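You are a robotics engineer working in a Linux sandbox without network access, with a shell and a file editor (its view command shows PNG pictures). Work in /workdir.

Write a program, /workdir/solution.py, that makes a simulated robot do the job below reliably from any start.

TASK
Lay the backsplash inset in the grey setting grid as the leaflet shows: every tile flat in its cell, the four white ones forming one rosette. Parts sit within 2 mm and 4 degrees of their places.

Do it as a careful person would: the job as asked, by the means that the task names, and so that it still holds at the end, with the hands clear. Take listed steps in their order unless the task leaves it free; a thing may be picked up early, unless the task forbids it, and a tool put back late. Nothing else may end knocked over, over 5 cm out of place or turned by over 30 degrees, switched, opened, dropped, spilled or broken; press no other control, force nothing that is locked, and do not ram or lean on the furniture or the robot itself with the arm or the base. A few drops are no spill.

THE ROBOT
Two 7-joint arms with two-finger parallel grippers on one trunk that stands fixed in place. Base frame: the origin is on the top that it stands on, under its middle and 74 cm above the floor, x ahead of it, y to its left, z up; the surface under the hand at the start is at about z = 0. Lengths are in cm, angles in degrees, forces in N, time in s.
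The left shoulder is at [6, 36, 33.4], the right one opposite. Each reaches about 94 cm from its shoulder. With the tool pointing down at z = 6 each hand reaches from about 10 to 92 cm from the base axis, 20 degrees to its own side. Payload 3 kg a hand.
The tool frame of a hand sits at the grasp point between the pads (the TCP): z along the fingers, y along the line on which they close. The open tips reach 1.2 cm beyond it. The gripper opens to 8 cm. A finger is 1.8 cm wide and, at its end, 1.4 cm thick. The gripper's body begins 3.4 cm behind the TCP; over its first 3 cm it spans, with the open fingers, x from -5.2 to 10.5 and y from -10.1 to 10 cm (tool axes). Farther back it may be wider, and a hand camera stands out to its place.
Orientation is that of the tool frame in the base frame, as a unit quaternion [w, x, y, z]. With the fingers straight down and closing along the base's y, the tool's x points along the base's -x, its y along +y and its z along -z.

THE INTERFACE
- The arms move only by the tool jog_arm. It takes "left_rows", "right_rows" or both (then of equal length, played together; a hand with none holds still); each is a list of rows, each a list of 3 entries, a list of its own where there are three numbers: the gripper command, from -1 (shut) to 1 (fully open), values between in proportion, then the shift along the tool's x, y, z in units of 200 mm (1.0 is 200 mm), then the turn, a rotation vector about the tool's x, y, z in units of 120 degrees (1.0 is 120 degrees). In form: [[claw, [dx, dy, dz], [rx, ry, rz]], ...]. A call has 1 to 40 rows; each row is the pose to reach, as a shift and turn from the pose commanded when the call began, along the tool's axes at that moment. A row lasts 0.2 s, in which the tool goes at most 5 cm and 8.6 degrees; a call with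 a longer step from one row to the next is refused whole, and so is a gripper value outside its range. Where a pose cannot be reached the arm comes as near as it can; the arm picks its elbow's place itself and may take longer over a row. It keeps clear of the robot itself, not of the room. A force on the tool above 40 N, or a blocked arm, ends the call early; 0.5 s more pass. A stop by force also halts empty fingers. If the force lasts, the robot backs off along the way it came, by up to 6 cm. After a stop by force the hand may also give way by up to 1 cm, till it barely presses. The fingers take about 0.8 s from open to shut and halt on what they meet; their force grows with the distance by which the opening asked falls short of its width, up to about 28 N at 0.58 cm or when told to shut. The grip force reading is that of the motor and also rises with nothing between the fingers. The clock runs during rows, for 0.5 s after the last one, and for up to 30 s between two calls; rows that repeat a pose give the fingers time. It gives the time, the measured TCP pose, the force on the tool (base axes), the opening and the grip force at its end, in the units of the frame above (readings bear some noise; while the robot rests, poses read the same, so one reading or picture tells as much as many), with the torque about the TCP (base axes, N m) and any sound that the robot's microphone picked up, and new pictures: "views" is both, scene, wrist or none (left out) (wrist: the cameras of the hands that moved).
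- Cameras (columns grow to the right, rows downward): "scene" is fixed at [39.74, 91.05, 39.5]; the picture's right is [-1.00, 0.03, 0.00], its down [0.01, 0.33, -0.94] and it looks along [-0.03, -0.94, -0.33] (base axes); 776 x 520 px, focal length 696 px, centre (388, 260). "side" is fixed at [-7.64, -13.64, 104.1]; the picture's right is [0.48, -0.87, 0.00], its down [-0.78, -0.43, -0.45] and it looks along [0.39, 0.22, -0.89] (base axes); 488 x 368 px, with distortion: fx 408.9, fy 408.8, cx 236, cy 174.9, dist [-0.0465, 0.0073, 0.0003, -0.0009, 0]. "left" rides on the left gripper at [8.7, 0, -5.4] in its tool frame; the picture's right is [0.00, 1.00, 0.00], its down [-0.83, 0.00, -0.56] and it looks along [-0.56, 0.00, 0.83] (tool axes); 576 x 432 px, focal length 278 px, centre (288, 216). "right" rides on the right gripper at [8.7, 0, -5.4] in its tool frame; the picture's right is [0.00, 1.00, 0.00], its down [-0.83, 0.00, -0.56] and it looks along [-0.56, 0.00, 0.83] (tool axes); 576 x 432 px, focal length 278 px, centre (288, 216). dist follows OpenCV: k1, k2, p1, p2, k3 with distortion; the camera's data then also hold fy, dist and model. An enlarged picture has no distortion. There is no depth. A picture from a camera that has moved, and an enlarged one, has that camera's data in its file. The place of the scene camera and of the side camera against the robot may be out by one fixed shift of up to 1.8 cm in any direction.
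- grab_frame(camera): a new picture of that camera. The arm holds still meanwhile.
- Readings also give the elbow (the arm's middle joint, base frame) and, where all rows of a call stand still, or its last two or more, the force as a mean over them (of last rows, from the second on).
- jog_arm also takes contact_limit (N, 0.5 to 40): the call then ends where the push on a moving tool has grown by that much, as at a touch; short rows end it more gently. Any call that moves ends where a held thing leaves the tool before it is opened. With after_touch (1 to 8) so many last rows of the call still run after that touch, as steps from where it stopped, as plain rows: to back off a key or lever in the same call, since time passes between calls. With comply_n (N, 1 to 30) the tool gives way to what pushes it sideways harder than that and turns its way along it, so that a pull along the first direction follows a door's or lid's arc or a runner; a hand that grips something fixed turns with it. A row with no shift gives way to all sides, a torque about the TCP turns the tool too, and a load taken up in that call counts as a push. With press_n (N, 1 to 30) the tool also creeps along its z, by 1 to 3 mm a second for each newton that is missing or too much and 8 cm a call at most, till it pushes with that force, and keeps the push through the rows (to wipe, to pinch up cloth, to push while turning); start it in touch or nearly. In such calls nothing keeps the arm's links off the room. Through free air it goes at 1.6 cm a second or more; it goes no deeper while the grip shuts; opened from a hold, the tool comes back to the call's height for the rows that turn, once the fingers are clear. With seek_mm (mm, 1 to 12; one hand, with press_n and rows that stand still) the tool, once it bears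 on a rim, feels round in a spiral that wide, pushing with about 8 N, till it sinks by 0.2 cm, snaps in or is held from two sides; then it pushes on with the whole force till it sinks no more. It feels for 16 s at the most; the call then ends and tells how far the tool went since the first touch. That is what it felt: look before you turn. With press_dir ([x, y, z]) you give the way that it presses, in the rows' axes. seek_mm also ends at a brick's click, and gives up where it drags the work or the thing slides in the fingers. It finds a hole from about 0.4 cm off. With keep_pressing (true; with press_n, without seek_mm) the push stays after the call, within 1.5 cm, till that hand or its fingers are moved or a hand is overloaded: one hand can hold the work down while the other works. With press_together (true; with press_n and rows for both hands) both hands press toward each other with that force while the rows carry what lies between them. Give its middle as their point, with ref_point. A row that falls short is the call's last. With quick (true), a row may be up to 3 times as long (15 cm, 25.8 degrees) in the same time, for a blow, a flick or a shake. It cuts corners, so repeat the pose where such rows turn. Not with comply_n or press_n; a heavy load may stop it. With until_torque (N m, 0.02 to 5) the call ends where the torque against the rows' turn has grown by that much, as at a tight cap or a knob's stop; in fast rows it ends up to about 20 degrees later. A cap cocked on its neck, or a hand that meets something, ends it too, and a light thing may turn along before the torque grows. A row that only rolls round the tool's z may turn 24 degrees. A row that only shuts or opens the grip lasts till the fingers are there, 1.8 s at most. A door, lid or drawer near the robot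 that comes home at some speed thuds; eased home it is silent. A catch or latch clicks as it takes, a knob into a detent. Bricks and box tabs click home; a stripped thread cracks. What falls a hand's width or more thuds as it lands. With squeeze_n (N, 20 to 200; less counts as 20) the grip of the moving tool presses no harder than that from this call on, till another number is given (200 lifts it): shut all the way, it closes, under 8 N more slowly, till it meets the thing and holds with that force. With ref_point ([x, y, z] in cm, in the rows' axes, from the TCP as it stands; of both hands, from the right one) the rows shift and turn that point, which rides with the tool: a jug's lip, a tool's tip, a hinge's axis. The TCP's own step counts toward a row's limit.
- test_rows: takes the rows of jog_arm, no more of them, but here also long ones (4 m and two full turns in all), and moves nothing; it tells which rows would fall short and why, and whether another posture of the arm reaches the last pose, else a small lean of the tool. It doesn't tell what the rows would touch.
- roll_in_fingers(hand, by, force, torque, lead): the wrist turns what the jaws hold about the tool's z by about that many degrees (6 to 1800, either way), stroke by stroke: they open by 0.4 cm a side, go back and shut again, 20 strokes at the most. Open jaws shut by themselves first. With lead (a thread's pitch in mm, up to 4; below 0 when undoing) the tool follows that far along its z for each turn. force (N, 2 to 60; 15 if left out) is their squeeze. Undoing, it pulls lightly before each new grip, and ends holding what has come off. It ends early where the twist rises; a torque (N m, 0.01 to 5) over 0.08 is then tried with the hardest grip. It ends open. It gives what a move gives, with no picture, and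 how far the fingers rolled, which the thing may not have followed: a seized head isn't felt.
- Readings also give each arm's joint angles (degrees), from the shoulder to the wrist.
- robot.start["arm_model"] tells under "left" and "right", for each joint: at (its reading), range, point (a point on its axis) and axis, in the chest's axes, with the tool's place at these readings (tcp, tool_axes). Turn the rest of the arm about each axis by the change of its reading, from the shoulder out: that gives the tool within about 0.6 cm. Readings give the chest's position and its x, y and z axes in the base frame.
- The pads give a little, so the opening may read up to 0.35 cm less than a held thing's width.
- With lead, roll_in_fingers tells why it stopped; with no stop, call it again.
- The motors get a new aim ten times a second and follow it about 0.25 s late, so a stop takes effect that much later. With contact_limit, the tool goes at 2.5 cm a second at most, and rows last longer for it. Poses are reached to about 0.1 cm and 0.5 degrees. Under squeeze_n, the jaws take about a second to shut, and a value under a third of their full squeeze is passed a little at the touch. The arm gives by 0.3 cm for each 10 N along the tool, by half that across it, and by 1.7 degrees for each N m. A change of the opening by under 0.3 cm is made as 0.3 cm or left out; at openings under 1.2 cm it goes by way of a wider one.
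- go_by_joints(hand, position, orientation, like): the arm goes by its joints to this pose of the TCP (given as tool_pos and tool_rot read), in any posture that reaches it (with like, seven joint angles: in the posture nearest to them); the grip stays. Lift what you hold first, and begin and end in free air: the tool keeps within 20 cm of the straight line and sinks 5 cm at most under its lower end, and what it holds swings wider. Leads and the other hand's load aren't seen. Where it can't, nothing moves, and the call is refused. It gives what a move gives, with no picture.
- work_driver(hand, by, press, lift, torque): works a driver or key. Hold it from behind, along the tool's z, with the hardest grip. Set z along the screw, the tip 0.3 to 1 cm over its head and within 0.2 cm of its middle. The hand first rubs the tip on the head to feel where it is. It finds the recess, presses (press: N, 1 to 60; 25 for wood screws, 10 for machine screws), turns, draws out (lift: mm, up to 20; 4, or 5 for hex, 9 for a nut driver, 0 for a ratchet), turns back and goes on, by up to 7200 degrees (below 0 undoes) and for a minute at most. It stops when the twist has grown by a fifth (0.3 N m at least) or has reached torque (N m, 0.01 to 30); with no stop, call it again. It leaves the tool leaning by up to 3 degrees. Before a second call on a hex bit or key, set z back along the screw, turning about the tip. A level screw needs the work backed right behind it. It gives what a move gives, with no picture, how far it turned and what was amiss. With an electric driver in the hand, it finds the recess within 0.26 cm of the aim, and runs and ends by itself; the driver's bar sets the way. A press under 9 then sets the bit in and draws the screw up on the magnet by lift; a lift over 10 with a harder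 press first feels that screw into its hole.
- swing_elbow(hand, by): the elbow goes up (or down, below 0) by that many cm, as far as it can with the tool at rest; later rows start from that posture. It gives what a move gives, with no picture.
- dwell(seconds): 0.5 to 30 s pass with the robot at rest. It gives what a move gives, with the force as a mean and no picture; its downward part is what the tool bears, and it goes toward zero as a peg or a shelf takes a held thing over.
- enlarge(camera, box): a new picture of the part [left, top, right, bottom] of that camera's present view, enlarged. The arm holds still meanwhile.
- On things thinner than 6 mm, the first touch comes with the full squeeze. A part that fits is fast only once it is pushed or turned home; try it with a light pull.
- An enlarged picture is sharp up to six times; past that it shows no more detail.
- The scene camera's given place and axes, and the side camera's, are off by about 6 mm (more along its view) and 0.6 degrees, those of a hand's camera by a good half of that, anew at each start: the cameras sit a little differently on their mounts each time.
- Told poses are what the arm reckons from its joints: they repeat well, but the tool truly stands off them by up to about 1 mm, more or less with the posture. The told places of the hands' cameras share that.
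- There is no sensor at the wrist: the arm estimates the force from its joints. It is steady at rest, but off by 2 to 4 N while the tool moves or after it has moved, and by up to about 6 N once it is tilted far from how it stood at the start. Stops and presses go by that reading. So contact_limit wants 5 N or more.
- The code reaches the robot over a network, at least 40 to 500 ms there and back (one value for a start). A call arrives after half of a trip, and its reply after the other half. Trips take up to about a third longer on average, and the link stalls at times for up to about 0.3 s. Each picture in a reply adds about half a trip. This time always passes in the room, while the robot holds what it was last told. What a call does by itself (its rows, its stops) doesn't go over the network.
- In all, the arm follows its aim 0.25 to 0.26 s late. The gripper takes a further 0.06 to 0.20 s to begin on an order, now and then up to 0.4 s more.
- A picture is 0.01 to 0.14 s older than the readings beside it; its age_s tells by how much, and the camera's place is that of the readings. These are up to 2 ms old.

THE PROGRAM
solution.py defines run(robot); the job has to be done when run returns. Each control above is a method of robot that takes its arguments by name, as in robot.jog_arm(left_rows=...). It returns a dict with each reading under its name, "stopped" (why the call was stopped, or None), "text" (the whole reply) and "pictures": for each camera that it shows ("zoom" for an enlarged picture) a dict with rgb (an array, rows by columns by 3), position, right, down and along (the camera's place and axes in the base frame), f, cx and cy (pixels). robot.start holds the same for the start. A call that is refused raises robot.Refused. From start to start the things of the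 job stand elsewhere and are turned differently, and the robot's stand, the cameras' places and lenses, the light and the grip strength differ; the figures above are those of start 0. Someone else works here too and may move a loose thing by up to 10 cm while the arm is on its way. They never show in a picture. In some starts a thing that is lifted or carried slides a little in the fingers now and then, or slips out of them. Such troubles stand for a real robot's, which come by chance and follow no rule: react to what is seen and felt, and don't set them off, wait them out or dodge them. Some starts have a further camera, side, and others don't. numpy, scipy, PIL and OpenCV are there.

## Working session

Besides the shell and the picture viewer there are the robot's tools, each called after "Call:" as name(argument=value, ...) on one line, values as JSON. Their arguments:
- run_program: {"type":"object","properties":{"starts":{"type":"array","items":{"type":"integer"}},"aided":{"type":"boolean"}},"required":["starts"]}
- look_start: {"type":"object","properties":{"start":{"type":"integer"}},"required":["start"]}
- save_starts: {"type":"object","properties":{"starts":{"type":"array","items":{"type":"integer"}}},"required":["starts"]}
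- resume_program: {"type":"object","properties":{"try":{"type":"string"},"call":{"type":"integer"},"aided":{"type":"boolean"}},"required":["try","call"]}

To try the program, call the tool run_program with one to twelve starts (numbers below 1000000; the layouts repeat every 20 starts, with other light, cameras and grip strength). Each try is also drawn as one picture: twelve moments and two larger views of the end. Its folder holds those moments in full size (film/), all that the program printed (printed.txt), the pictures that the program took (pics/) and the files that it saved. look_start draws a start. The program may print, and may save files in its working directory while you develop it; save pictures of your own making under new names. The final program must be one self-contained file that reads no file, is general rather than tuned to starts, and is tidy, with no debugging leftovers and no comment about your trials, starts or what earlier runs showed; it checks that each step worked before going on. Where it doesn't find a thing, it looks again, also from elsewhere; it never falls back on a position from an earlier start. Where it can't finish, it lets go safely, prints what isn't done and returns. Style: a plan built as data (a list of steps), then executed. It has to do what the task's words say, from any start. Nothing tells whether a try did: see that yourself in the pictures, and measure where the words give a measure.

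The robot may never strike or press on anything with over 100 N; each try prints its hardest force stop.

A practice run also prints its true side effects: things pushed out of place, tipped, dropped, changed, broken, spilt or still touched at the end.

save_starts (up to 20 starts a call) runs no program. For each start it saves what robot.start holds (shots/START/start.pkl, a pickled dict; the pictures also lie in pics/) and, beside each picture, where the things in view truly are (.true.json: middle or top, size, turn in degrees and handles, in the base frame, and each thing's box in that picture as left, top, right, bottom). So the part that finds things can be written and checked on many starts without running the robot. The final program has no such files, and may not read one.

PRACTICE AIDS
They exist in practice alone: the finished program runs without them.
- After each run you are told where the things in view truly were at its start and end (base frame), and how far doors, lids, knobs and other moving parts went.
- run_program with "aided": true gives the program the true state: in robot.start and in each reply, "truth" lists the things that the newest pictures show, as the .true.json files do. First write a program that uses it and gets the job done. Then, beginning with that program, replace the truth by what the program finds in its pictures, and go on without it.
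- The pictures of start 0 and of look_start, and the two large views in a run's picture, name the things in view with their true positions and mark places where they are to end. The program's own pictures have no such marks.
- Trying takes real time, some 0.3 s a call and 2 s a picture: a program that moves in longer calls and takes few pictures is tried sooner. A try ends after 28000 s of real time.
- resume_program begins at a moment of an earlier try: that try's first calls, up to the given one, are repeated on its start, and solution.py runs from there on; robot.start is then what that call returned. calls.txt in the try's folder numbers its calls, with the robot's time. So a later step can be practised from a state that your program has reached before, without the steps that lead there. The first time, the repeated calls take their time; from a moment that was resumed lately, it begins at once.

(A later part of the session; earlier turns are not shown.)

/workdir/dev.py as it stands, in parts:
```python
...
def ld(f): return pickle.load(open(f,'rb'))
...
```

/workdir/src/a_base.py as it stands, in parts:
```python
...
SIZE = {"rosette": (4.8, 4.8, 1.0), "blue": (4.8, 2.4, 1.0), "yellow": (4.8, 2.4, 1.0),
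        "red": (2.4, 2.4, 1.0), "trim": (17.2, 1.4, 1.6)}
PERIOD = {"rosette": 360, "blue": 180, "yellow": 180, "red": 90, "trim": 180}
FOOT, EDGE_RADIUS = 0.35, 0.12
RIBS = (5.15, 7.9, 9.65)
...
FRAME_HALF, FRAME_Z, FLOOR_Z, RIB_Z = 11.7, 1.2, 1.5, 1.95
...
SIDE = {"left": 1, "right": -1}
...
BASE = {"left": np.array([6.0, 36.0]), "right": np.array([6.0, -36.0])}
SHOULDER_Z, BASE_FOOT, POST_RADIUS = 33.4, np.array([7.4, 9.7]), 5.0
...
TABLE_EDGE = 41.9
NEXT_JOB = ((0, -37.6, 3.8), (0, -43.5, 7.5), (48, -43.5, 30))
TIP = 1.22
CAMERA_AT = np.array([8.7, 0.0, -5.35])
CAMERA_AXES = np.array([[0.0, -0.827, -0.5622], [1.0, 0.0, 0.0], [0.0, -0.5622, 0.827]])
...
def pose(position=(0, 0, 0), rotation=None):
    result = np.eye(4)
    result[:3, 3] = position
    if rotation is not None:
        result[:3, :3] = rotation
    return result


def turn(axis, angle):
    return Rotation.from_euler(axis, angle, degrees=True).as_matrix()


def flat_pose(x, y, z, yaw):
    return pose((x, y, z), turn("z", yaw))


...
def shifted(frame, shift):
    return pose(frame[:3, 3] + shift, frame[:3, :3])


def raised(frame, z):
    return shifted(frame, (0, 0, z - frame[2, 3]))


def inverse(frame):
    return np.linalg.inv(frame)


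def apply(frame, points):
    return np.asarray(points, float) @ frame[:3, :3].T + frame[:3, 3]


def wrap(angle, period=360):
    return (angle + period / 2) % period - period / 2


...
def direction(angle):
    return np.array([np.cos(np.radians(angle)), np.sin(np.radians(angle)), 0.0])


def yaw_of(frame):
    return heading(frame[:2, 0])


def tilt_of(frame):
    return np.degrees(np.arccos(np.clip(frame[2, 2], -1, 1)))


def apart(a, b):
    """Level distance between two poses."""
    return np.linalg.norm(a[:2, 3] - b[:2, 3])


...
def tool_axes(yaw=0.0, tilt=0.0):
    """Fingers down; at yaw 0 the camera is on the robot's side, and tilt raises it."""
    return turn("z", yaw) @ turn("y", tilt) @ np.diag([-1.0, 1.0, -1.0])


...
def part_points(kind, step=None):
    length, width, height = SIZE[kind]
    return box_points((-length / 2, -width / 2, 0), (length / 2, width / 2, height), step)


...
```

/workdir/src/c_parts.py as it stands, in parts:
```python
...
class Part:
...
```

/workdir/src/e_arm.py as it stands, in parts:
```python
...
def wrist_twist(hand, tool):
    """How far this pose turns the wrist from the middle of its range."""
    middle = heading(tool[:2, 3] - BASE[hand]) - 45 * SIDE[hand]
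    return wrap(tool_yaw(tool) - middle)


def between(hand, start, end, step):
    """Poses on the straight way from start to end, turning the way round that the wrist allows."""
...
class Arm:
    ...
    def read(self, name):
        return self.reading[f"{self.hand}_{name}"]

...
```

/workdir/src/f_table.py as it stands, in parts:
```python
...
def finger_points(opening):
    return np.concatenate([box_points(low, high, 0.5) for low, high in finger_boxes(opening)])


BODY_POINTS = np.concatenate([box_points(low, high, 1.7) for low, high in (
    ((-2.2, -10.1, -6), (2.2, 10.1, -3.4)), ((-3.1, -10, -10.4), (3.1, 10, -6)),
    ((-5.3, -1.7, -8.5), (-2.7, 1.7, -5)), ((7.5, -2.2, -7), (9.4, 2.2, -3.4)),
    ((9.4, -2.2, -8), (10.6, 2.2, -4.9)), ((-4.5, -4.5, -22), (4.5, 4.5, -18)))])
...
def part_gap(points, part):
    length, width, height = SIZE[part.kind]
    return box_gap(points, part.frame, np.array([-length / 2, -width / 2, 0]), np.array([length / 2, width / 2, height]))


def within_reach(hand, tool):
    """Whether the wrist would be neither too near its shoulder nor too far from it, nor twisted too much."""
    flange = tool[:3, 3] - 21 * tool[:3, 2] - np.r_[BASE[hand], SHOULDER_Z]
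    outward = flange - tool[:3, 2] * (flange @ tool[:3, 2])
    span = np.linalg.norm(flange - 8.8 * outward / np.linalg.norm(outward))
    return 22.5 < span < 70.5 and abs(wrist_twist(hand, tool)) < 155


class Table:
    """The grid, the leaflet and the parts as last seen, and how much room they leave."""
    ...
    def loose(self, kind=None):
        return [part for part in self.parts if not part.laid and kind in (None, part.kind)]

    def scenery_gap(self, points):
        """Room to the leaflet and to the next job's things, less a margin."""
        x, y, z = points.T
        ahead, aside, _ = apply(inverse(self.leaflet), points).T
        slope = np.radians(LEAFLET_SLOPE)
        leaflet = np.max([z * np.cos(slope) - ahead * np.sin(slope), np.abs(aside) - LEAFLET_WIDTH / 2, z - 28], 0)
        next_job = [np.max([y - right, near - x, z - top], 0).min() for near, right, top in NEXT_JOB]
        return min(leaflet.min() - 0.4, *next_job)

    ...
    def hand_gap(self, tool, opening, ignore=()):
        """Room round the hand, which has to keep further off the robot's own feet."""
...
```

View /workdir/tmp/m.png

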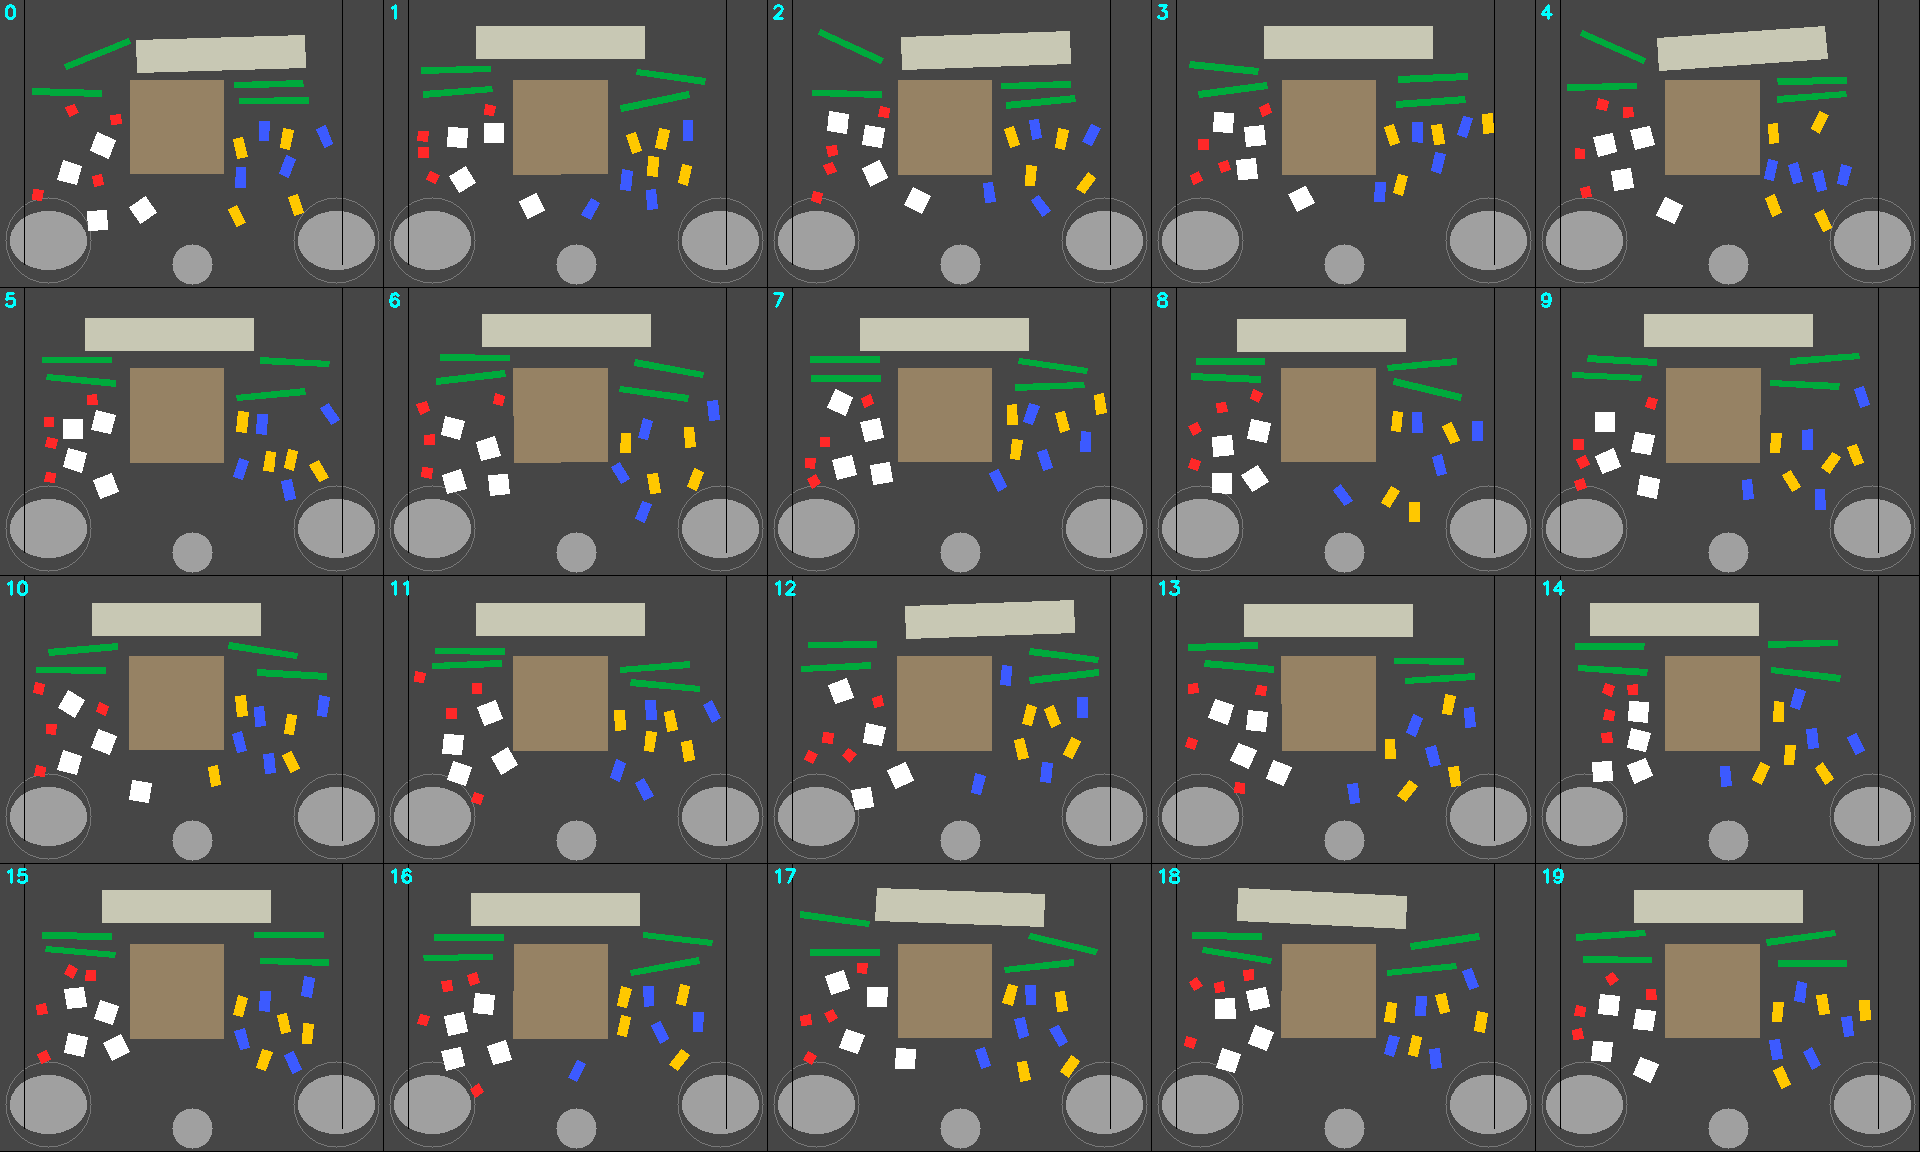

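```bash
cd /workdir && cat > src/g_plan.py <<'E'

# ---------------------------------------------------------------- ways to move a part

@dataclass(eq=False)
class Grasp:
    """A hand on a part; hold is the tool's pose in the part's frame."""
    hand: str
    part: Part
    hold: np.ndarray
    width: float
    opening: float
    cost: float

    @property
    def tool(self):
        return self.part.frame @ self.hold

    @property
    def load(self):
        """Points of the held part in the tool frame."""
        return apply(inverse(self.hold), part_points(self.part.kind, 1.2))


def holds(part, purpose):
    """Ways to hold a part to lay it, to shift it or to rake with it: hold, width and cost."""
    length, width, _ = SIZE[part.kind]
    if purpose == "rake":
        return [(pose((-4.8, 0, TIP + 0.35), tool_axes(0, tilt)), width, 0) for tilt in (0, -15)]
    found = []
    for yaw in range(0, 360, 180 if part.kind == "trim" else 90):
        along, across = (length, width) if yaw % 180 == 0 else (width, length)
        furthest = along / 2 - 0.6 if purpose == "shift" else 3.0 * (part.kind == "trim")
        for offset in np.linspace(-furthest, furthest, 2 * int(np.ceil(furthest / 1.5)) + 1):
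            for spare in (0, 0.12, 0.22) if part.frame[2, 3] > 0.3 else (0,):
                height = TIP + (0.6 if part.kind == "trim" else 0.5) + spare
                hold = pose(direction(yaw) * offset + (0, 0, height), tool_axes(yaw))
                found.append((hold, across, 0.7 * abs(offset) + 15 * spare))
    return found


def grasps(table, part, purpose, ignore=()):
    """The grasps that there is room for."""
    for hold, width, cost in holds(part, purpose):
        tool = part.frame @ hold
        hands = [hand for hand in SIDE if within_reach(hand, tool)]
        for spare in (1.3, 0.6) if hands else ():
            gap = table.hand_gap(tool, width + spare, (part, *ignore))
            if gap > 0.14:
                tight = 3 * max(0.7 - gap, 0) + 3 * (spare < 1)
                yield from (Grasp(hand, part, hold, width, width + spare, cost + tight + strain(hand, tool))
                            for hand in hands)
                break


def releases(table, grasp, cell):
    """Where the held part can be let go over its cell, as low as the fingers allow: cost and pose."""
    def fits(drop):
        return table.hand_gap(shifted(frame @ grasp.hold, (0, 0, drop)), grasp.width + LET_GO, [grasp.part]) > 0.1

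    kind, found = grasp.part.kind, []
    for spin, lean in itertools.product(range(0, 360, PERIOD[kind]), range(-12, 13, 3) if kind == "trim" else [0]):
        frame = cell @ pose(rotation=turn("z", spin) @ turn("x", lean))
        low, high = 0.05, 1.3
        if within_reach(grasp.hand, frame @ grasp.hold) and fits(high):
            while high - low > 0.03:
                low, high = (low, (low + high) / 2) if fits((low + high) / 2) else ((low + high) / 2, high)
            cost = 8 * high + 0.2 * abs(lean) + strain(grasp.hand, frame @ grasp.hold)
            found.append((cost, shifted(frame, (0, 0, high))))
    return sorted(found, key=lambda release: release[0])


def can_lay(table, part, cell, ignore=()):
    return any(releases(table, grasp, cell) for grasp in grasps(table, part, "lay", ignore))


def free_spots(table, grasp, near):
    """Places on the bare table where the held part can be set down, the nearest first."""
    part = grasp.part
    spots = [flat_pose(x, y, 0, yaw) for x in range(15, 47, 2) for y in range(-30, 35, 3) for yaw in range(0, 360, 45)]
    spots.sort(key=lambda spot: apart(spot, near) + 0.03 * abs(wrap(yaw_of(spot) - yaw_of(near))))
    for spot in [raised(near, 0)] + spots:
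        points = apply(spot, part_points(part.kind, 1.2))
        if table.borders(points) > 0.5 and table.gap(points, [part]) > 1.2 and within_reach(grasp.hand, spot @ grasp.hold) \
                and table.hand_gap(spot @ grasp.hold, grasp.width + LET_GO, [part]) > 0.3:
            yield spot


def blades(rake):
    """Tool poses with which the shut fingers, or a held trim, push along x from the origin; with a cost."""
    if rake is None:
        for yaw, tilt in itertools.product(range(0, 360, 90), (0, -15, 15)):
            tool = pose(rotation=tool_axes(yaw, tilt))
            points = apply(tool, finger_points(0))
            low = points[points[:, 2] < points[:, 2].min() + 0.9]
            yield shifted(tool, (-low[:, 0].max(), -low[:, 1].mean(), 0.3 - low[:, 2].min())), 2 * (yaw % 180 > 0) + abs(tilt) / 15
        return
    for side, pitch, overlap in itertools.product((1, -1), (5, 9, 13), (3.2, 2.2, 1.3)):
        frame = pose(rotation=turn("z", 90 * side) @ turn("y", pitch))
        tip = apply(frame, (SIZE["trim"][0] / 2, 0, 0))
        yield shifted(frame, (-SIZE["trim"][1] / 2, side * overlap, 0.25) - tip) @ rake.hold, 0.2 * pitch - 1.5 * overlap


def slides(table, part, cell):
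    """Straight slides that bring a part to where it can be taken: cost, way, length and end."""
    points = apply(part.frame, part_points(part.kind, 1.2))
    others = [other for other in table.parts if other is not part and not other.laid]
    room = min(table.gap(points, [part] + others), table.borders(points), 0.6) - 0.1
    for angle in range(0, 360, 10):
        squared = yaw_of(part.frame) + wrap(angle - yaw_of(part.frame), 90)
        crowding, good = 0, 0
        for length in np.arange(1.0, 17.0):
            moved = points + length * direction(angle)
            if min(table.gap(moved, [part] + others), table.borders(moved)) < room:
                break
            crowding += any(part_gap(moved, other) < 0.2 for other in others)
            end = flat_pose(*(part.frame[:3, 3] + length * direction(angle)), squared)
            good = good + 1 if can_lay(table, Part(part.kind, end), cell, [part]) else 0
            if good == 3:
                yield 0.4 * length + 3 * crowding + abs(squared - yaw_of(part.frame)) / 25, angle, length, end
                break


def pushes(table, part, ways, rake):
    """Strokes of a blade that make these slides: cost, hand, the tool's start and end, and the part's end."""
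    def room(tool, ignore):
        hand = table.hand_gap(tool, rake.width if rake else 0, ignore + ([rake.part] if rake else []))
        return min(hand, table.gap(apply(tool, rake.load), ignore + [rake.part])) if rake else hand

    for (cost, angle, length, end), (blade, extra) in itertools.product(ways, list(blades(rake))):
        behind = ((apply(part.frame, part_points(part.kind)) - part.frame[:3, 3]) @ direction(angle)).min()
        start = flat_pose(*part.frame[:3, 3], angle) @ pose((behind - 0.7, 0, 0)) @ blade
        stroke = [shifted(start, direction(angle) * k) for k in np.linspace(0, length + 0.7, 6)]
        for hand in [rake.hand] if rake else SIDE:
            if all(within_reach(hand, tool) for tool in stroke) and all(room(tool, [part]) > 0.18 for tool in stroke):
                yield cost + extra + strain(hand, start) - 2 * min(room(start, [part]), 1), hand, start, stroke[-1], end


def routes(table, hand, start, goal, opening, grasp):
    """Ways through free air from start to goal, each a list of poses, the lowest and shortest first."""
    def hover(tool, height):
        lowest = apply(tool, np.concatenate([BODY_POINTS, finger_points(0), load]))[:, 2].min()
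        return shifted(tool, (0, 0, max(height - lowest, 0)))

    def clear(tool):
        return within_reach(hand, tool, 2.5) and table.hand_gap(tool, opening, ignore) > 0 and (
            not grasp or table.gap(apply(tool, load), ignore) > 0.1)

    load, ignore = (grasp.load, [grasp.part]) if grasp else (np.zeros((0, 3)), [])
    for height in (CARRY_Z, 10, 20):
        first, last = hover(start, height), hover(goal, height)
        hubs = [hover(pose((*HUB, min(first[2, 3], last[2, 3])), tool[:3, :3]), height) for tool in (first, last)]
        easy = hover(pose(hubs[0][:3, 3], tool_axes()), height)
        for via in ([], hubs[:1], hubs[1:], hubs, [easy]):
            way = [first, *via, last]
            if all(clear(tool) for a, b in zip(way, way[1:]) for tool in between(hand, a, b, 2.5)):
                yield way + [goal]
E
python3 - <<'E'
import re
s=open('/workdir/src/f_table.py').read()
s=s.replace('''def within_reach(hand, tool):
    """Whether the wrist would be neither too near its shoulder nor too far from it, nor twisted too much."""
    flange = tool[:3, 3] - 21 * tool[:3, 2] - np.r_[BASE[hand], SHOULDER_Z]
    outward = flange - tool[:3, 2] * (flange @ tool[:3, 2])
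    span = np.linalg.norm(flange - 8.8 * outward / np.linalg.norm(outward))
    return 22.5 < span < 70.5 and abs(wrist_twist(hand, tool)) < 155
''','''def arm_span(hand, tool):
    """The distance from the shoulder to the wrist."""
    flange = tool[:3, 3] - 21 * tool[:3, 2] - np.r_[BASE[hand], SHOULDER_Z]
    outward = flange - tool[:3, 2] * (flange @ tool[:3, 2])
    return np.linalg.norm(flange - 8.8 * outward / np.linalg.norm(outward))


def within_reach(hand, tool, slack=0.0):
    return 23.5 - slack < arm_span(hand, tool) < 70 + slack and abs(wrist_twist(hand, tool)) < 152 + 3 * slack


def strain(hand, tool):
    """A cost for poses near the end of the arm's reach or of the wrist's range."""
    return 0.4 * max(abs(arm_span(hand, tool) - 48) - 18, 0) + (abs(wrist_twist(hand, tool)) / 125) ** 4
''')
s=s.replace('''    def scenery_gap(self''','''    def borders(self, points):
        """How far these points lie inside the part of the table that belongs to this job."""
        return min(TABLE_EDGE - 1 - points[:, 1].max(), points[:, 1].min() - NEXT_JOB[0][1], points[:, 0].min() - 4)

    def scenery_gap(self''')
open('/workdir/src/f_table.py','w').write(s)
s=open('/workdir/src/a_base.py').read()
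s=s.replace('''FOOT, EDGE_RADIUS''','''CELL = {"rosette": (2.575, 2.575, 0), "blue": (6.525, -2.575, 90), "yellow": (6.525, 2.575, 90),
        "red": (6.525, 6.525, 0), "trim": (8.775, 0.875, 90)}
FOOT, EDGE_RADIUS''')
s=s.replace('''TIP = 1.22
''','''TIP, LET_GO, CARRY_Z, HUB = 1.22, 0.7, 3.8, (27.0, 0.0)
''')
open('/workdir/src/a_base.py','w').write(s)
E
cat > t_plan.py <<'E'
exec(open('dev.py').read())
lay=ld('tmp/layouts.pkl')
ids=[int(a) for a in sys.argv[1:]] or range(20)
def cell_of(grid,kind,q):
    x,y,yaw=CELL[kind]; return grid@flat_pose(0,0,0,90*q)@flat_pose(x,y,FLOOR_Z,yaw)
for i in ids:
    T=Table(); T.grid,T.leaflet,ps=lay[i]; T.parts=[Part(k,raised(f,0)) for k,f in ps]
    line=f'{i}: '; t0=time.time(); worst=0
    for kind in SIZE:
      for q in range(4):
        cell=cell_of(T.grid,kind,q)
        for attempt in range(4):
            t=time.time()
            opts=[(g.cost+c,g,f) for p in T.loose(kind) for g in grasps(T,p,'lay') for c,f in releases(T,g,cell)[:2]]
            opts.sort(key=lambda o:o[0]); done=False
            for c,g,f in opts:
                if next(routes(T,g.hand,g.tool,f@g.hold,g.width,g),None):
                    done=True; break
            worst=max(worst,time.time()-t)
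            if done:
                line+=f'{g.hand[0]}{f[2,3]-1.5:.1f}'+(f'/{tilt_of(f):.0f}' if tilt_of(f)>1 else '')+('t' if g.opening-g.width<1 else '')+' '; g.part.frame=cell; g.part.laid=True; break
            p=T.loose(kind)[0]
            gs=sorted(grasps(T,p,'shift'),key=lambda g:g.cost); moved=False
            for g in gs:
                s=next((s for s in free_spots(T,g,p.frame) if can_lay(T,Part(kind,s),cell,[p])),None)
                if s is not None:
                    line+=f'[shift {p.frame[:2,3].round()} {np.abs(g.hold[:2,3]).max():.1f}->{s[:2,3].round()} {time.time()-t:.0f}s] '; p.frame=s; moved=True; break
            if moved: continue
            ways=list(slides(T,p,cell)); t1=time.time()-t
            P=sorted(pushes(T,p,ways,None),key=lambda o:o[0]); how='push'
            if not P:
                how='rake'
                for tr in T.loose('trim'):
                    for r in grasps(T,tr,'rake'):
                        P+=list(pushes(T,p,ways,r))
                    if P: break
                P.sort(key=lambda o:o[0])
            if not P: line+=f'[STUCK {p.frame[:2,3]} {len(ways)}] '; p.laid=True; p.frame=cell; break
            c,h,a,b,e=P[0]; line+=f'[{how} {p.frame[:2,3].round()}->{e[:2,3].round()} n{len(P)} c{c:.1f} {t1:.0f}/{time.time()-t:.0f}s] '; p.frame=e
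      line+='| '
    print(line,f'{time.time()-t0:.0f}s worst {worst:.1f}',flush=True)
E
(timeout 550 python3 t_plan.py 0 1 2 3 4 5 6 7 8 9 > tmp/p0.txt 2>&1 &  timeout 550 python3 t_plan.py 10 11 12 13 14 15 16 17 18 19 > tmp/p1.txt 2>&1; wait); cat tmp/p0.txt tmp/p1.txt
```

```text
0: r0.1 r0.1 r0.6 [rake [11. 24.]->[26. 29.] n1 c19.0 1/1s] r0.6 | l0.1 l0.1 l0.1 l0.1 | l0.6 l0.6 l0.6 [rake [ 15. -26.]->[ 11. -17.] n104 c-1.1 1/2s] l0.6 | r0.6 r0.6 r0.6 [STUCK [17.242 38.614] 8] | l0.8/6 r0.2/12 l0.4/3 [push [ 45. -19.]->[ 39. -19.] n2 c2.6 5/5s] l0.2/12 |  16s worst 2.5
1: r0.1 r0.1 r0.1 r0.6 | l0.1 l0.1 l0.1 l0.6 | l0.6 l0.6 l0.6 l0.6 | r0.6 r0.6 [push [32. 38.]->[32. 35.] n51 c1.5 1/1s] r0.6 [push [22. 36.]->[20. 26.] n2 c7.0 1/1s] r0.6 | l0.3/9 r0.2/12 l0.4/3 l0.2/12 |  13s worst 4.1
2: r0.1 r0.1 r0.1 r0.6 | l0.1 l0.1 l0.1t l0.6 | l0.6 l0.6 l0.6 [rake [ 20. -32.]->[ 24. -32.] n27 c-2.7 1/1s] l0.6 | r0.6 r0.6 r0.6 [rake [17. 36.]->[17. 20.] n9 c4.0 1/1s] r0.6 | l0.6/3 r0.2/12 l0.4/3 [push [ 45. -19.]->[ 40. -19.] n6 c1.0 5/6s] l0.2/12 |  15s worst 2.6
3: r0.1 r0.1 r0.1 r0.6 | l0.1 l0.1 l0.1 l0.1t | l0.6 l0.6 l0.6 l0.6 | r0.6 r0.6 r0.6 [rake [21. 37.]->[24. 38.] n8 c-3.0 1/1s] r0.6 | r0.3/9 r0.2/12 l0.4/3 [shift [ 47. -22.] 4.0->[ 45. -24.] 0s] l0.2/12 |  9s worst 2.7
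4: r0.1 r0.1 r0.1 [shift [21. 26.] 0.9->[23. 24.] 0s] r0.6 | l0.1 l0.1 l0.6 l0.6 | l0.6 r0.6 l0.6 [rake [ 11. -24.]->[  8. -17.] n11 c1.0 1/2s] l0.6 | r0.6 r0.6 r0.6 [rake [18. 36.]->[25. 37.] n33 c-1.3 1/2s] r0.6 | l0.6/3 l0.5 r0.2/12 [shift [ 46. -21.] 8.0->[ 43. -21.] 0s] l0.2/12 |  10s worst 2.4
5: r0.1 r0.1 r0.1 [shift [23. 29.] 0.0->[25. 27.] 0s] r0.6 | l0.1 l0.1 [push [ 16. -24.]->[ 11. -19.] n3 c5.6 1/2s] l0.6 [push [ 34. -35.]->[ 37. -35.] n11 c2.8 1/1s] l0.1 | l0.6 l0.6 l0.6 [shift [ 20. -32.] 1.8->[ 23. -30.] 0s] l0.6 | r0.6 r0.6 r0.6 [rake [19. 35.]->[24. 36.] n48 c-1.2 1/2s] r0.6 | l0.4/3 r0.2/12 r0.2/12 l0.2/12 |  13s worst 3.9
6: r0.1 r0.1 r0.6 [rake [18. 30.]->[18. 19.] n86 c0.6 1/2s] r0.6 | l0.1 l0.1 l0.1 l0.6 | l0.6 l0.6 l0.6 [STUCK [ 18.097 -29.825] 15] | r0.6 r0.6 l0.6 [rake [20. 37.]->[24. 39.] n10 c-2.6 1/1s] r0.6 | l0.3/9 r0.2/12 r0.2/12 l0.2/12 |  11s worst 2.3
7: r0.1 r0.1 r0.1 [shift [21. 29.] 1.8->[25. 27.] 0s] r0.6 | l0.1 l0.1 l0.1 l0.1 | l0.6 r0.6 l0.6 l0.6 | r0.6 r0.6 r0.6 [rake [18. 36.]->[20. 22.] n1 c5.2 1/1s] r0.6 | l0.4/3 r0.2/12 l0.4/3 l0.2/12 |  9s worst 3.1
8: r0.1 r0.1 r0.6 [rake [17. 31.]->[15. 18.] n68 c-0.2 1/2s] r0.6 | l0.1 l0.1 l0.6 l0.6 | l0.6 l0.6 l0.6 l0.6 | r0.6 r0.6 r0.6 [shift [22. 37.] 0.6->[23. 33.] 0s] r0.6 | l0.4/3 r0.2/12 l0.5 l0.2/12 |  6s worst 1.4
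9: r0.1 r0.1 r0.6 [shift [23. 30.] 1.8->[23. 30.] 0s] r0.6 | l0.1 l0.1 l0.6 [push [ 13. -23.]->[  7. -18.] n1 c7.3 1/1s] l0.1 | l0.6 l0.6 l0.6 l0.6 | r0.6 r0.6 [shift [22. 36.] 0.6->[23. 33.] 0s] r0.6 [STUCK [16.91  36.933] 10] | l0.3/9 r0.2/12 l0.4/3 r0.2/12 |  11s worst 3.2
10: r0.1 r0.1 r0.1 [rake [19. 31.]->[29. 31.] n135 c-1.0 1/2s] r0.6 | l0.1 l0.1 l0.1 l0.1 | l0.6 r0.6 l0.6 l0.6 | r0.6 r0.6 l0.6 [STUCK [17.218 37.976] 9] | l0.4/3 r0.2/12 l0.5 l0.2/12 |  10s worst 2.6
11: r0.1 r0.1 r0.6 [rake [17. 29.]->[15. 18.] n68 c-0.5 1/2s] r0.6 | l0.1 l0.1 l0.1 l0.1t | l0.6 l0.6 l0.6 l0.6 | r0.6 r0.6 l0.6 [rake [10. 25.]->[24. 27.] n4 c5.6 1/2s] r0.6 | l0.4/3 r0.2/12 r0.2/12t l0.2/12 |  10s worst 2.6
12: r0.1 r0.1 r0.1 [STUCK [10.379 24.327] 12] | r0.1 l0.1 l0.1 l0.6 | l0.6 l0.6 l0.6 l0.6 | r0.6 r0.6 r0.6 [rake [21. 37.]->[25. 39.] n15 c-2.5 1/2s] r0.6 | l0.4/3 l0.5 l0.4/3 [shift [ 46. -26.] 5.3->[ 43. -27.] 0s] l0.2/12 |  12s worst 3.0
13: r0.1 r0.1 r0.1 [shift [21. 25.] 0.0->[23. 24.] 0s] r0.6 | l0.1 l0.1 l0.6 [shift [12. -2.] 1.8->[15. -3.] 0s] l0.6 | l0.6 l0.6 l0.6 [rake [ 16. -28.]->[ 14. -18.] n99 c-0.7 1/2s] l0.6 | r0.6 r0.6 l0.6 [rake [13. 26.]->[12. 18.] n37 c1.6 1/2s] r0.6 | l0.4/3 r0.2/12 l0.4/3 l0.2/12 |  15s worst 4.3
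14: r0.1 r0.6 r0.6 [rake [17. 31.]->[15. 18.] n46 c1.1 1/2s] r0.6 | l0.1 l0.1 r0.6 l0.6 | l0.6 l0.6 l0.6 [shift [ 17. -24.] 0.9->[ 17. -24.] 0s] l0.6 | r0.6 r0.6 r0.6 r0.6 | l0.4/3 r0.2/12 l0.4/3 [STUCK [48.373 29.602] 7] |  13s worst 2.9
15: r0.1 r0.1 r0.6 [shift [21. 29.] 0.9->[25. 27.] 0s] r0.6 | l0.1 l0.1 l0.1 [shift [ 16. -25.] 1.8->[ 17. -24.] 0s] l0.6 | l0.6 l0.6 l0.6 l0.6 | r0.6 r0.6 r0.6 [rake [18. 37.]->[25. 38.] n1 c1.5 1/1s] r0.6 | l0.3/9 r0.2/12 l0.4/3 l0.2/12 |  13s worst 4.4
16: r0.1 r0.1 r0.6 [rake [17. 31.]->[17. 20.] n42 c0.0 1/1s] r0.6 | l0.1 l0.1 l0.6 r0.6 | l0.6 r0.6 l0.6 [push [ 17. -26.]->[ 23. -31.] n4 c5.0 1/1s] l0.6 | r0.6 r0.6 r0.6 [rake [ 9. 25.]->[24. 27.] n2 c6.1 1/2s] r0.6 | r0.4/3 r0.2/12 l0.4/3 l0.2/12 |  13s worst 4.2
17: r0.1 r0.1 r0.1 [shift [22. 27.] 0.0->[23. 24.] 0s] r0.6 | l0.1 l0.1 l0.1 l0.6 | l0.6 r0.6 l0.6 [rake [ 15. -28.]->[  8. -15.] n33 c0.8 1/2s] l0.6 | r0.6 r0.6 r0.6 [STUCK [17.534 37.59 ] 9] | l0.3/9 r0.2/12 l0.4/3 l0.2/12 |  14s worst 4.2
18: r0.1 r0.1 r0.6 [rake [17. 29.]->[15. 18.] n90 c-1.1 1/2s] r0.6 | l0.1 l0.1 l0.1 [shift [ 17. -23.] 1.8->[ 17. -24.] 0s] l0.6 | l0.6 l0.6 l0.6 [rake [ 26. -34.]->[ 29. -35.] n21 c-3.1 1/2s] l0.6 | r0.6 r0.6 l0.6 [rake [21. 38.]->[23. 34.] n3 c4.4 1/1s] r0.6 | l0.4/3 r0.2/12 r0.2/12 l0.2/12 |  14s worst 3.9
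19: r0.1 r0.1 r0.1 [rake [19. 31.]->[29. 31.] n58 c-1.6 1/2s] r0.6 | l0.1 l0.1t l0.6 l0.6 | l0.6 l0.6 l0.6 l0.6 | r0.6 r0.6 r0.6 r0.6 | l0.3/9 r0.2/12 l0.4/3 [shift [ 48. -18.] 6.7->[ 45. -21.] 0s] l0.2/12 |  9s worst 2.9
```

```bash
cd /workdir && python3 - <<'E'
s=open('/workdir/src/g_plan.py').read()
a=s.index('def holds('); b=s.index('def grasps(')
s=s[:a]+'''def holds(part, purpose):
    """Ways to hold a part to lay it, to shift it or to rake with it: hold, width and cost."""
    length, width, _ = SIZE[part.kind]
    for yaw in range(0, 360, 180 if part.kind == "trim" else 90):
        along, across = (length, width) if yaw % 180 == 0 else (width, length)
        if purpose == "lay":
            ways = [(offset, 0, 0.6) for offset in (0, -1.5, 1.5, -3, 3)] if part.kind == "trim" else [(0, 0, 0.5)]
        elif purpose == "rake":
            ways = [(-4.8, 0, 0.3), (-4.8, -15, 0.2), (4.8, 0, 0.3), (4.8, 15, 0.2), (4.8, 30, 0.2)]
        else:
            offsets = np.linspace(-1, 1, 2 * int(np.ceil(along / 3)) + 1) * (along / 2 - 0.5)
            ways = [(offset, *rest) for offset in offsets for rest in ((0, 0.4), (-18, 0.22), (18, 0.22))]
            ways += [(0, 0, height) for height in (0.62, 0.72) if part.frame[2, 3] > 0.3]
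        for offset, tilt, height in ways:
            tips = direction(yaw) * offset + (0, 0, height + 0.92 * abs(np.sin(np.radians(tilt))))
            hold = pose(tips, tool_axes(yaw, tilt)) @ pose((0, 0, -TIP))
            yield hold, across, 5 * abs(offset) / along + abs(tilt) / 10 + 10 * max(height - 0.5, 0)


'''+s[b:]
s=s.replace("cost = 8 * high + 0.2 * abs(lean)","cost = 8 * high + 0.7 * abs(lean)")
a=s.index('def blades('); b=s.index('def routes(')
s=s[:a]+'''def blades(rake):
    """Tool poses with which the shut fingers, or a held trim, push along x from the origin; with a cost."""
    if rake is None:
        for yaw, tilt in itertools.product(range(0, 360, 90), (0, -15, 15)):
            tool = pose(rotation=tool_axes(yaw, tilt))
            points = apply(tool, finger_points(0))
            low = points[points[:, 2] < points[:, 2].min() + 0.9]
            shift = (-low[:, 0].max(), -low[:, 1].mean(), 0.3 - low[:, 2].min())
            yield shifted(tool, shift), 2 * (yaw % 180 > 0) + abs(tilt) / 15
        return
    length, width, _ = SIZE["trim"]
    end_on = pose(rotation=turn("z", 180 * (rake.hold[0, 3] > 0))) @ rake.hold
    for side, pitch, roll, overlap in itertools.product((1, -1), (4, 8), (0, -12, 12), (3.2, 2.2, 1.3)):
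        frame = pose(rotation=turn("z", 90 * side) @ turn("y", pitch) @ turn("x", roll))
        tip = apply(frame, (length / 2, 0, 0))
        shift = (-width / 2, side * overlap, 0.25 + width / 2 * abs(np.sin(np.radians(roll)))) - tip
        yield shifted(frame, shift) @ end_on, 0.1 * pitch + 0.15 * abs(roll) - 1.5 * overlap + rake.cost


def slides(table, part):
    """Straight slides that bring a part to where it can be taken: cost, the blade's facing, and the end."""
    points = apply(part.frame, part_points(part.kind, 1.2))
    others = [other for other in table.loose() if other is not part]
    room = min(table.gap(points, [part] + others), table.borders(points), 0.6) - 0.1
    for angle, skew in itertools.product(range(0, 360, 10), (0, -20, 20)):
        twist = wrap(angle + skew - yaw_of(part.frame), 90)
        crowding, good = 0, 0
        for length in np.arange(1.0, 18.0) if part.kind != "trim" or abs(twist) < 6 else ():
            moved = points + length * direction(angle)
            if min(table.gap(moved, [part] + others), table.borders(moved)) < room:
                break
            crowding += any(part_gap(moved, other) < 0.2 for other in others if apart(other.frame, part.frame) < 27)
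            end = flat_pose(*(part.frame[:3, 3] + length * direction(angle)), yaw_of(part.frame) + twist)
            good = good + 1 if any(grasps(table, Part(part.kind, end), "lay", [part])) else 0
            if good == 3:
                yield 0.3 * length + 3 * crowding + abs(twist) / 25 + abs(skew) / 8, angle + skew, end
                break


def pushes(table, part, rakes):
    """Strokes that slide a part to where it can be taken, the best first; a rake of None is the shut fingers."""
    def room(tool):
        if not rake:
            return table.hand_gap(tool, 0, [part])
        ignore = [part, rake.part]
        return min(table.hand_gap(tool, rake.width, ignore), table.gap(apply(tool, rake.load), ignore))

    ways = list(slides(table, part))
    options = [(cost + extra, rake, blade, facing, end)
               for rake in rakes for blade, extra in blades(rake) for cost, facing, end in ways]
    options.sort(key=lambda option: option[0])
    corners = apply(part.frame, part_points(part.kind)) - part.frame[:3, 3]
    for margin, (_, rake, blade, facing, end) in itertools.product((0.55, 0.15), options):
        start = flat_pose(*part.frame[:3, 3], facing) @ pose(((corners @ direction(facing)).min() - 0.6, 0, 0)) @ blade
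        behind = (part_points(part.kind) @ end[:3, :3].T @ direction(facing)).min()
        finish = flat_pose(*end[:3, 3], facing) @ pose((behind, 0, 0)) @ blade
        for hand in [rake.hand] if rake else SIDE:
            if within_reach(hand, start) and within_reach(hand, finish) and all(
                    room(tool) > margin for tool in [start] + between(hand, start, finish, 1.5)):
                yield Push(hand, rake, start, finish, end)


'''+s[b:]
s=s.replace('''def holds(''','''@dataclass
class Push:
    hand: str
    rake: Grasp
    start: np.ndarray
    finish: np.ndarray
    result: np.ndarray


def holds(''')
open('/workdir/src/g_plan.py','w').write(s)
s=open('t_plan.py').read()
a=s.index("            ways=list(slides"); b=s.index("      line+='| '")
s=s[:a]+'''            P=next(pushes(T,p,[None]),None); how='push'
            if not P:
                how='rake'; rakes={}
                for r in sorted((r for tr in T.loose('trim') for r in grasps(T,tr,'rake')),key=lambda r:r.cost):
                    rakes.setdefault((r.hand,round(r.hold[2,0],2),r.hold[0,3]*r.hold[1,1]>0),r)
                P=next(pushes(T,p,list(rakes.values())),None)
            if not P: line+=f'[STUCK {p.frame[:2,3]} {time.time()-t:.0f}s] '; p.laid=True; p.frame=cell; break
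            if P.rake: how+=f' tilt{180-tilt_of(P.rake.hold):.0f} roll{np.degrees(np.arcsin(P.start[2,1])):.0f}'
            line+=f'[{how} {P.hand[0]} {p.frame[:2,3].round()}->{P.result[:2,3].round()} {time.time()-t:.0f}s] '; p.frame=P.result
'''+s[b:]
s=s.replace("{np.abs(g.hold[:2,3]).max():.1f}->","{np.abs(g.hold[:2,3]).max():.1f} t{180-tilt_of(g.hold):.0f}->")
open('t_plan.py','w').write(s)
E
(timeout 550 python3 t_plan.py 0 1 2 3 4 5 6 7 8 9 > tmp/p0.txt 2>&1 &  timeout 550 python3 t_plan.py 10 11 12 13 14 15 16 17 18 19 > tmp/p1.txt 2>&1; wait); cat tmp/p0.txt tmp/p1.txt | sed -E 's/[lr]0\.[16]t? //g; s/\| //g'
```

```text
0: [shift [11. 24.] 2.3 t18->[15. 21.] 0s] [shift [ 15. -26.] 2.3 t18->[ 17. -24.] 0s] [rake tilt0 roll0 r [17. 39.]->[20. 24.] 3s] l0.8/6 r0.5 l0.5 [push l [ 45. -19.]->[ 39. -19.] 0s] l0.5  10s worst 2.5
1: [shift [32. 38.] 0.4 t18->[31. 33.] 0s] [shift [22. 36.] 0.4 t18->[23. 33.] 0s] l0.5 r0.5 l0.5 l0.5  10s worst 4.0
2: [shift [ 20. -32.] 0.4 t18->[ 23. -30.] 0s] [rake tilt0 roll0 r [17. 36.]->[17. 20.] 4s] l0.6/3 r0.5 l0.5 [push l [ 45. -19.]->[ 40. -19.] 0s] l0.5  11s worst 2.6
3: [push r [21. 37.]->[21. 29.] 2s] r0.5 r0.5 l0.5 [shift [ 47. -22.] 5.4 t0->[ 45. -24.] 0s] l0.5  9s worst 2.5
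4: [shift [21. 26.] 0.9 t0->[23. 24.] 0s] [shift [ 11. -24.] 2.3 t18->[ 15. -21.] 0s] [rake tilt0 roll0 r [18. 36.]->[20. 22.] 4s] l0.5 l0.5 l0.5 [shift [ 46. -21.] 8.1 t0->[ 43. -21.] 0s] l0.5  11s worst 2.4
5: [shift [23. 29.] 0.0 t0->[25. 27.] 0s] [shift [ 16. -24.] 0.4 t18->[ 17. -24.] 0s] [shift [ 34. -35.] 2.3 t18->[ 35. -30.] 0s] [shift [ 20. -32.] 0.4 t18->[ 23. -30.] 0s] [rake tilt15 roll0 r [19. 35.]->[24. 36.] 4s] l0.5 r0.5 r0.5 l0.5  11s worst 3.3
6: [rake tilt0 roll0 r [18. 30.]->[15. 18.] 4s] [push l [ 18. -30.]->[ 15. -20.] 2s] [shift [20. 37.] 1.1 t18->[23. 33.] 0s] l0.5 r0.5 l0.5 l0.5  12s worst 2.2
7: [shift [21. 29.] 0.4 t18->[25. 27.] 0s] [rake tilt0 roll0 r [18. 36.]->[18. 19.] 4s] l0.5 r0.5 l0.5 l0.5  10s worst 2.3
8: [rake tilt0 roll0 r [17. 31.]->[15. 18.] 3s] [shift [22. 37.] 0.4 t18->[23. 33.] 0s] l0.5 r0.5 l0.5 l0.5  6s worst 1.1
9: [shift [23. 30.] 0.4 t18->[23. 30.] 0s] [shift [ 13. -23.] 0.4 t18->[ 15. -21.] 0s] [shift [22. 36.] 0.7 t0->[23. 33.] 0s] [rake tilt0 roll-12 r [17. 37.]->[22. 24.] 3s] l0.5 r0.5 l0.5 r0.5  9s worst 2.4
10: [shift [19. 31.] 0.4 t18->[25. 27.] 0s] [rake tilt0 roll0 r [17. 38.]->[20. 23.] 3s] l0.5 r0.5 l0.5 l0.5  10s worst 2.5
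11: [shift [17. 29.] 2.3 t18->[21. 27.] 0s] [rake tilt0 roll0 r [10. 25.]->[23. 29.] 7s] l0.5 r0.5 r0.5t l0.5  14s worst 2.5
12: [shift [10. 24.] 2.3 t18->[15. 21.] 0s] [shift [21. 37.] 0.4 t18->[23. 33.] 0s] l0.5 l0.5 l0.5 [shift [ 46. -26.] 5.4 t0->[ 43. -27.] 0s] l0.5  9s worst 2.9
13: [shift [21. 25.] 0.0 t0->[23. 24.] 0s] [shift [12. -2.] 0.4 t18->[15. -3.] 0s] [shift [ 16. -28.] 2.3 t18->[ 17. -24.] 0s] [rake tilt0 roll0 r [13. 26.]->[10. 18.] 5s] l0.5 r0.5 l0.5 l0.5  16s worst 3.9
14: [rake tilt0 roll0 r [17. 31.]->[15. 18.] 4s] [shift [ 17. -24.] 0.9 t0->[ 17. -24.] 0s] l0.5 r0.5 l0.5 [shift [48. 30.] 7.1 t18->[43. 30.] 0s] l0.5  13s worst 2.5
15: [shift [21. 29.] 0.9 t0->[25. 27.] 0s] [shift [ 16. -25.] 0.4 t18->[ 17. -24.] 0s] [rake tilt0 roll0 r [18. 37.]->[18. 20.] 3s] l0.5 r0.5 l0.5 l0.5  14s worst 4.0
16: [rake tilt0 roll0 r [17. 31.]->[19. 22.] 4s] [shift [ 17. -26.] 0.4 t18->[ 17. -24.] 0s] [rake tilt0 roll0 r [ 9. 25.]->[23. 30.] 5s] r0.5 r0.5 l0.5 l0.5  15s worst 2.7
17: [shift [22. 27.] 0.0 t0->[23. 24.] 0s] [rake tilt0 roll-0 l [ 15. -28.]->[ 11. -16.] 3s] [rake tilt0 roll0 r [18. 38.]->[20. 24.] 3s] l0.5 r0.5 l0.5 l0.5  13s worst 3.0
18: [shift [17. 29.] 2.3 t18->[21. 27.] 0s] [shift [ 17. -23.] 0.4 t18->[ 17. -24.] 0s] [shift [ 26. -34.] 1.1 t18->[ 27. -30.] 0s] [shift [21. 38.] 0.4 t18->[23. 33.] 0s] l0.5 r0.5 l0.5 l0.5  7s worst 2.7
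19: [shift [19. 31.] 1.3 t18->[25. 27.] 0s] l0.5 r0.5 l0.5 [shift [ 48. -18.] 6.8 t0->[ 45. -21.] 0s] l0.5  5s worst 1.9
```

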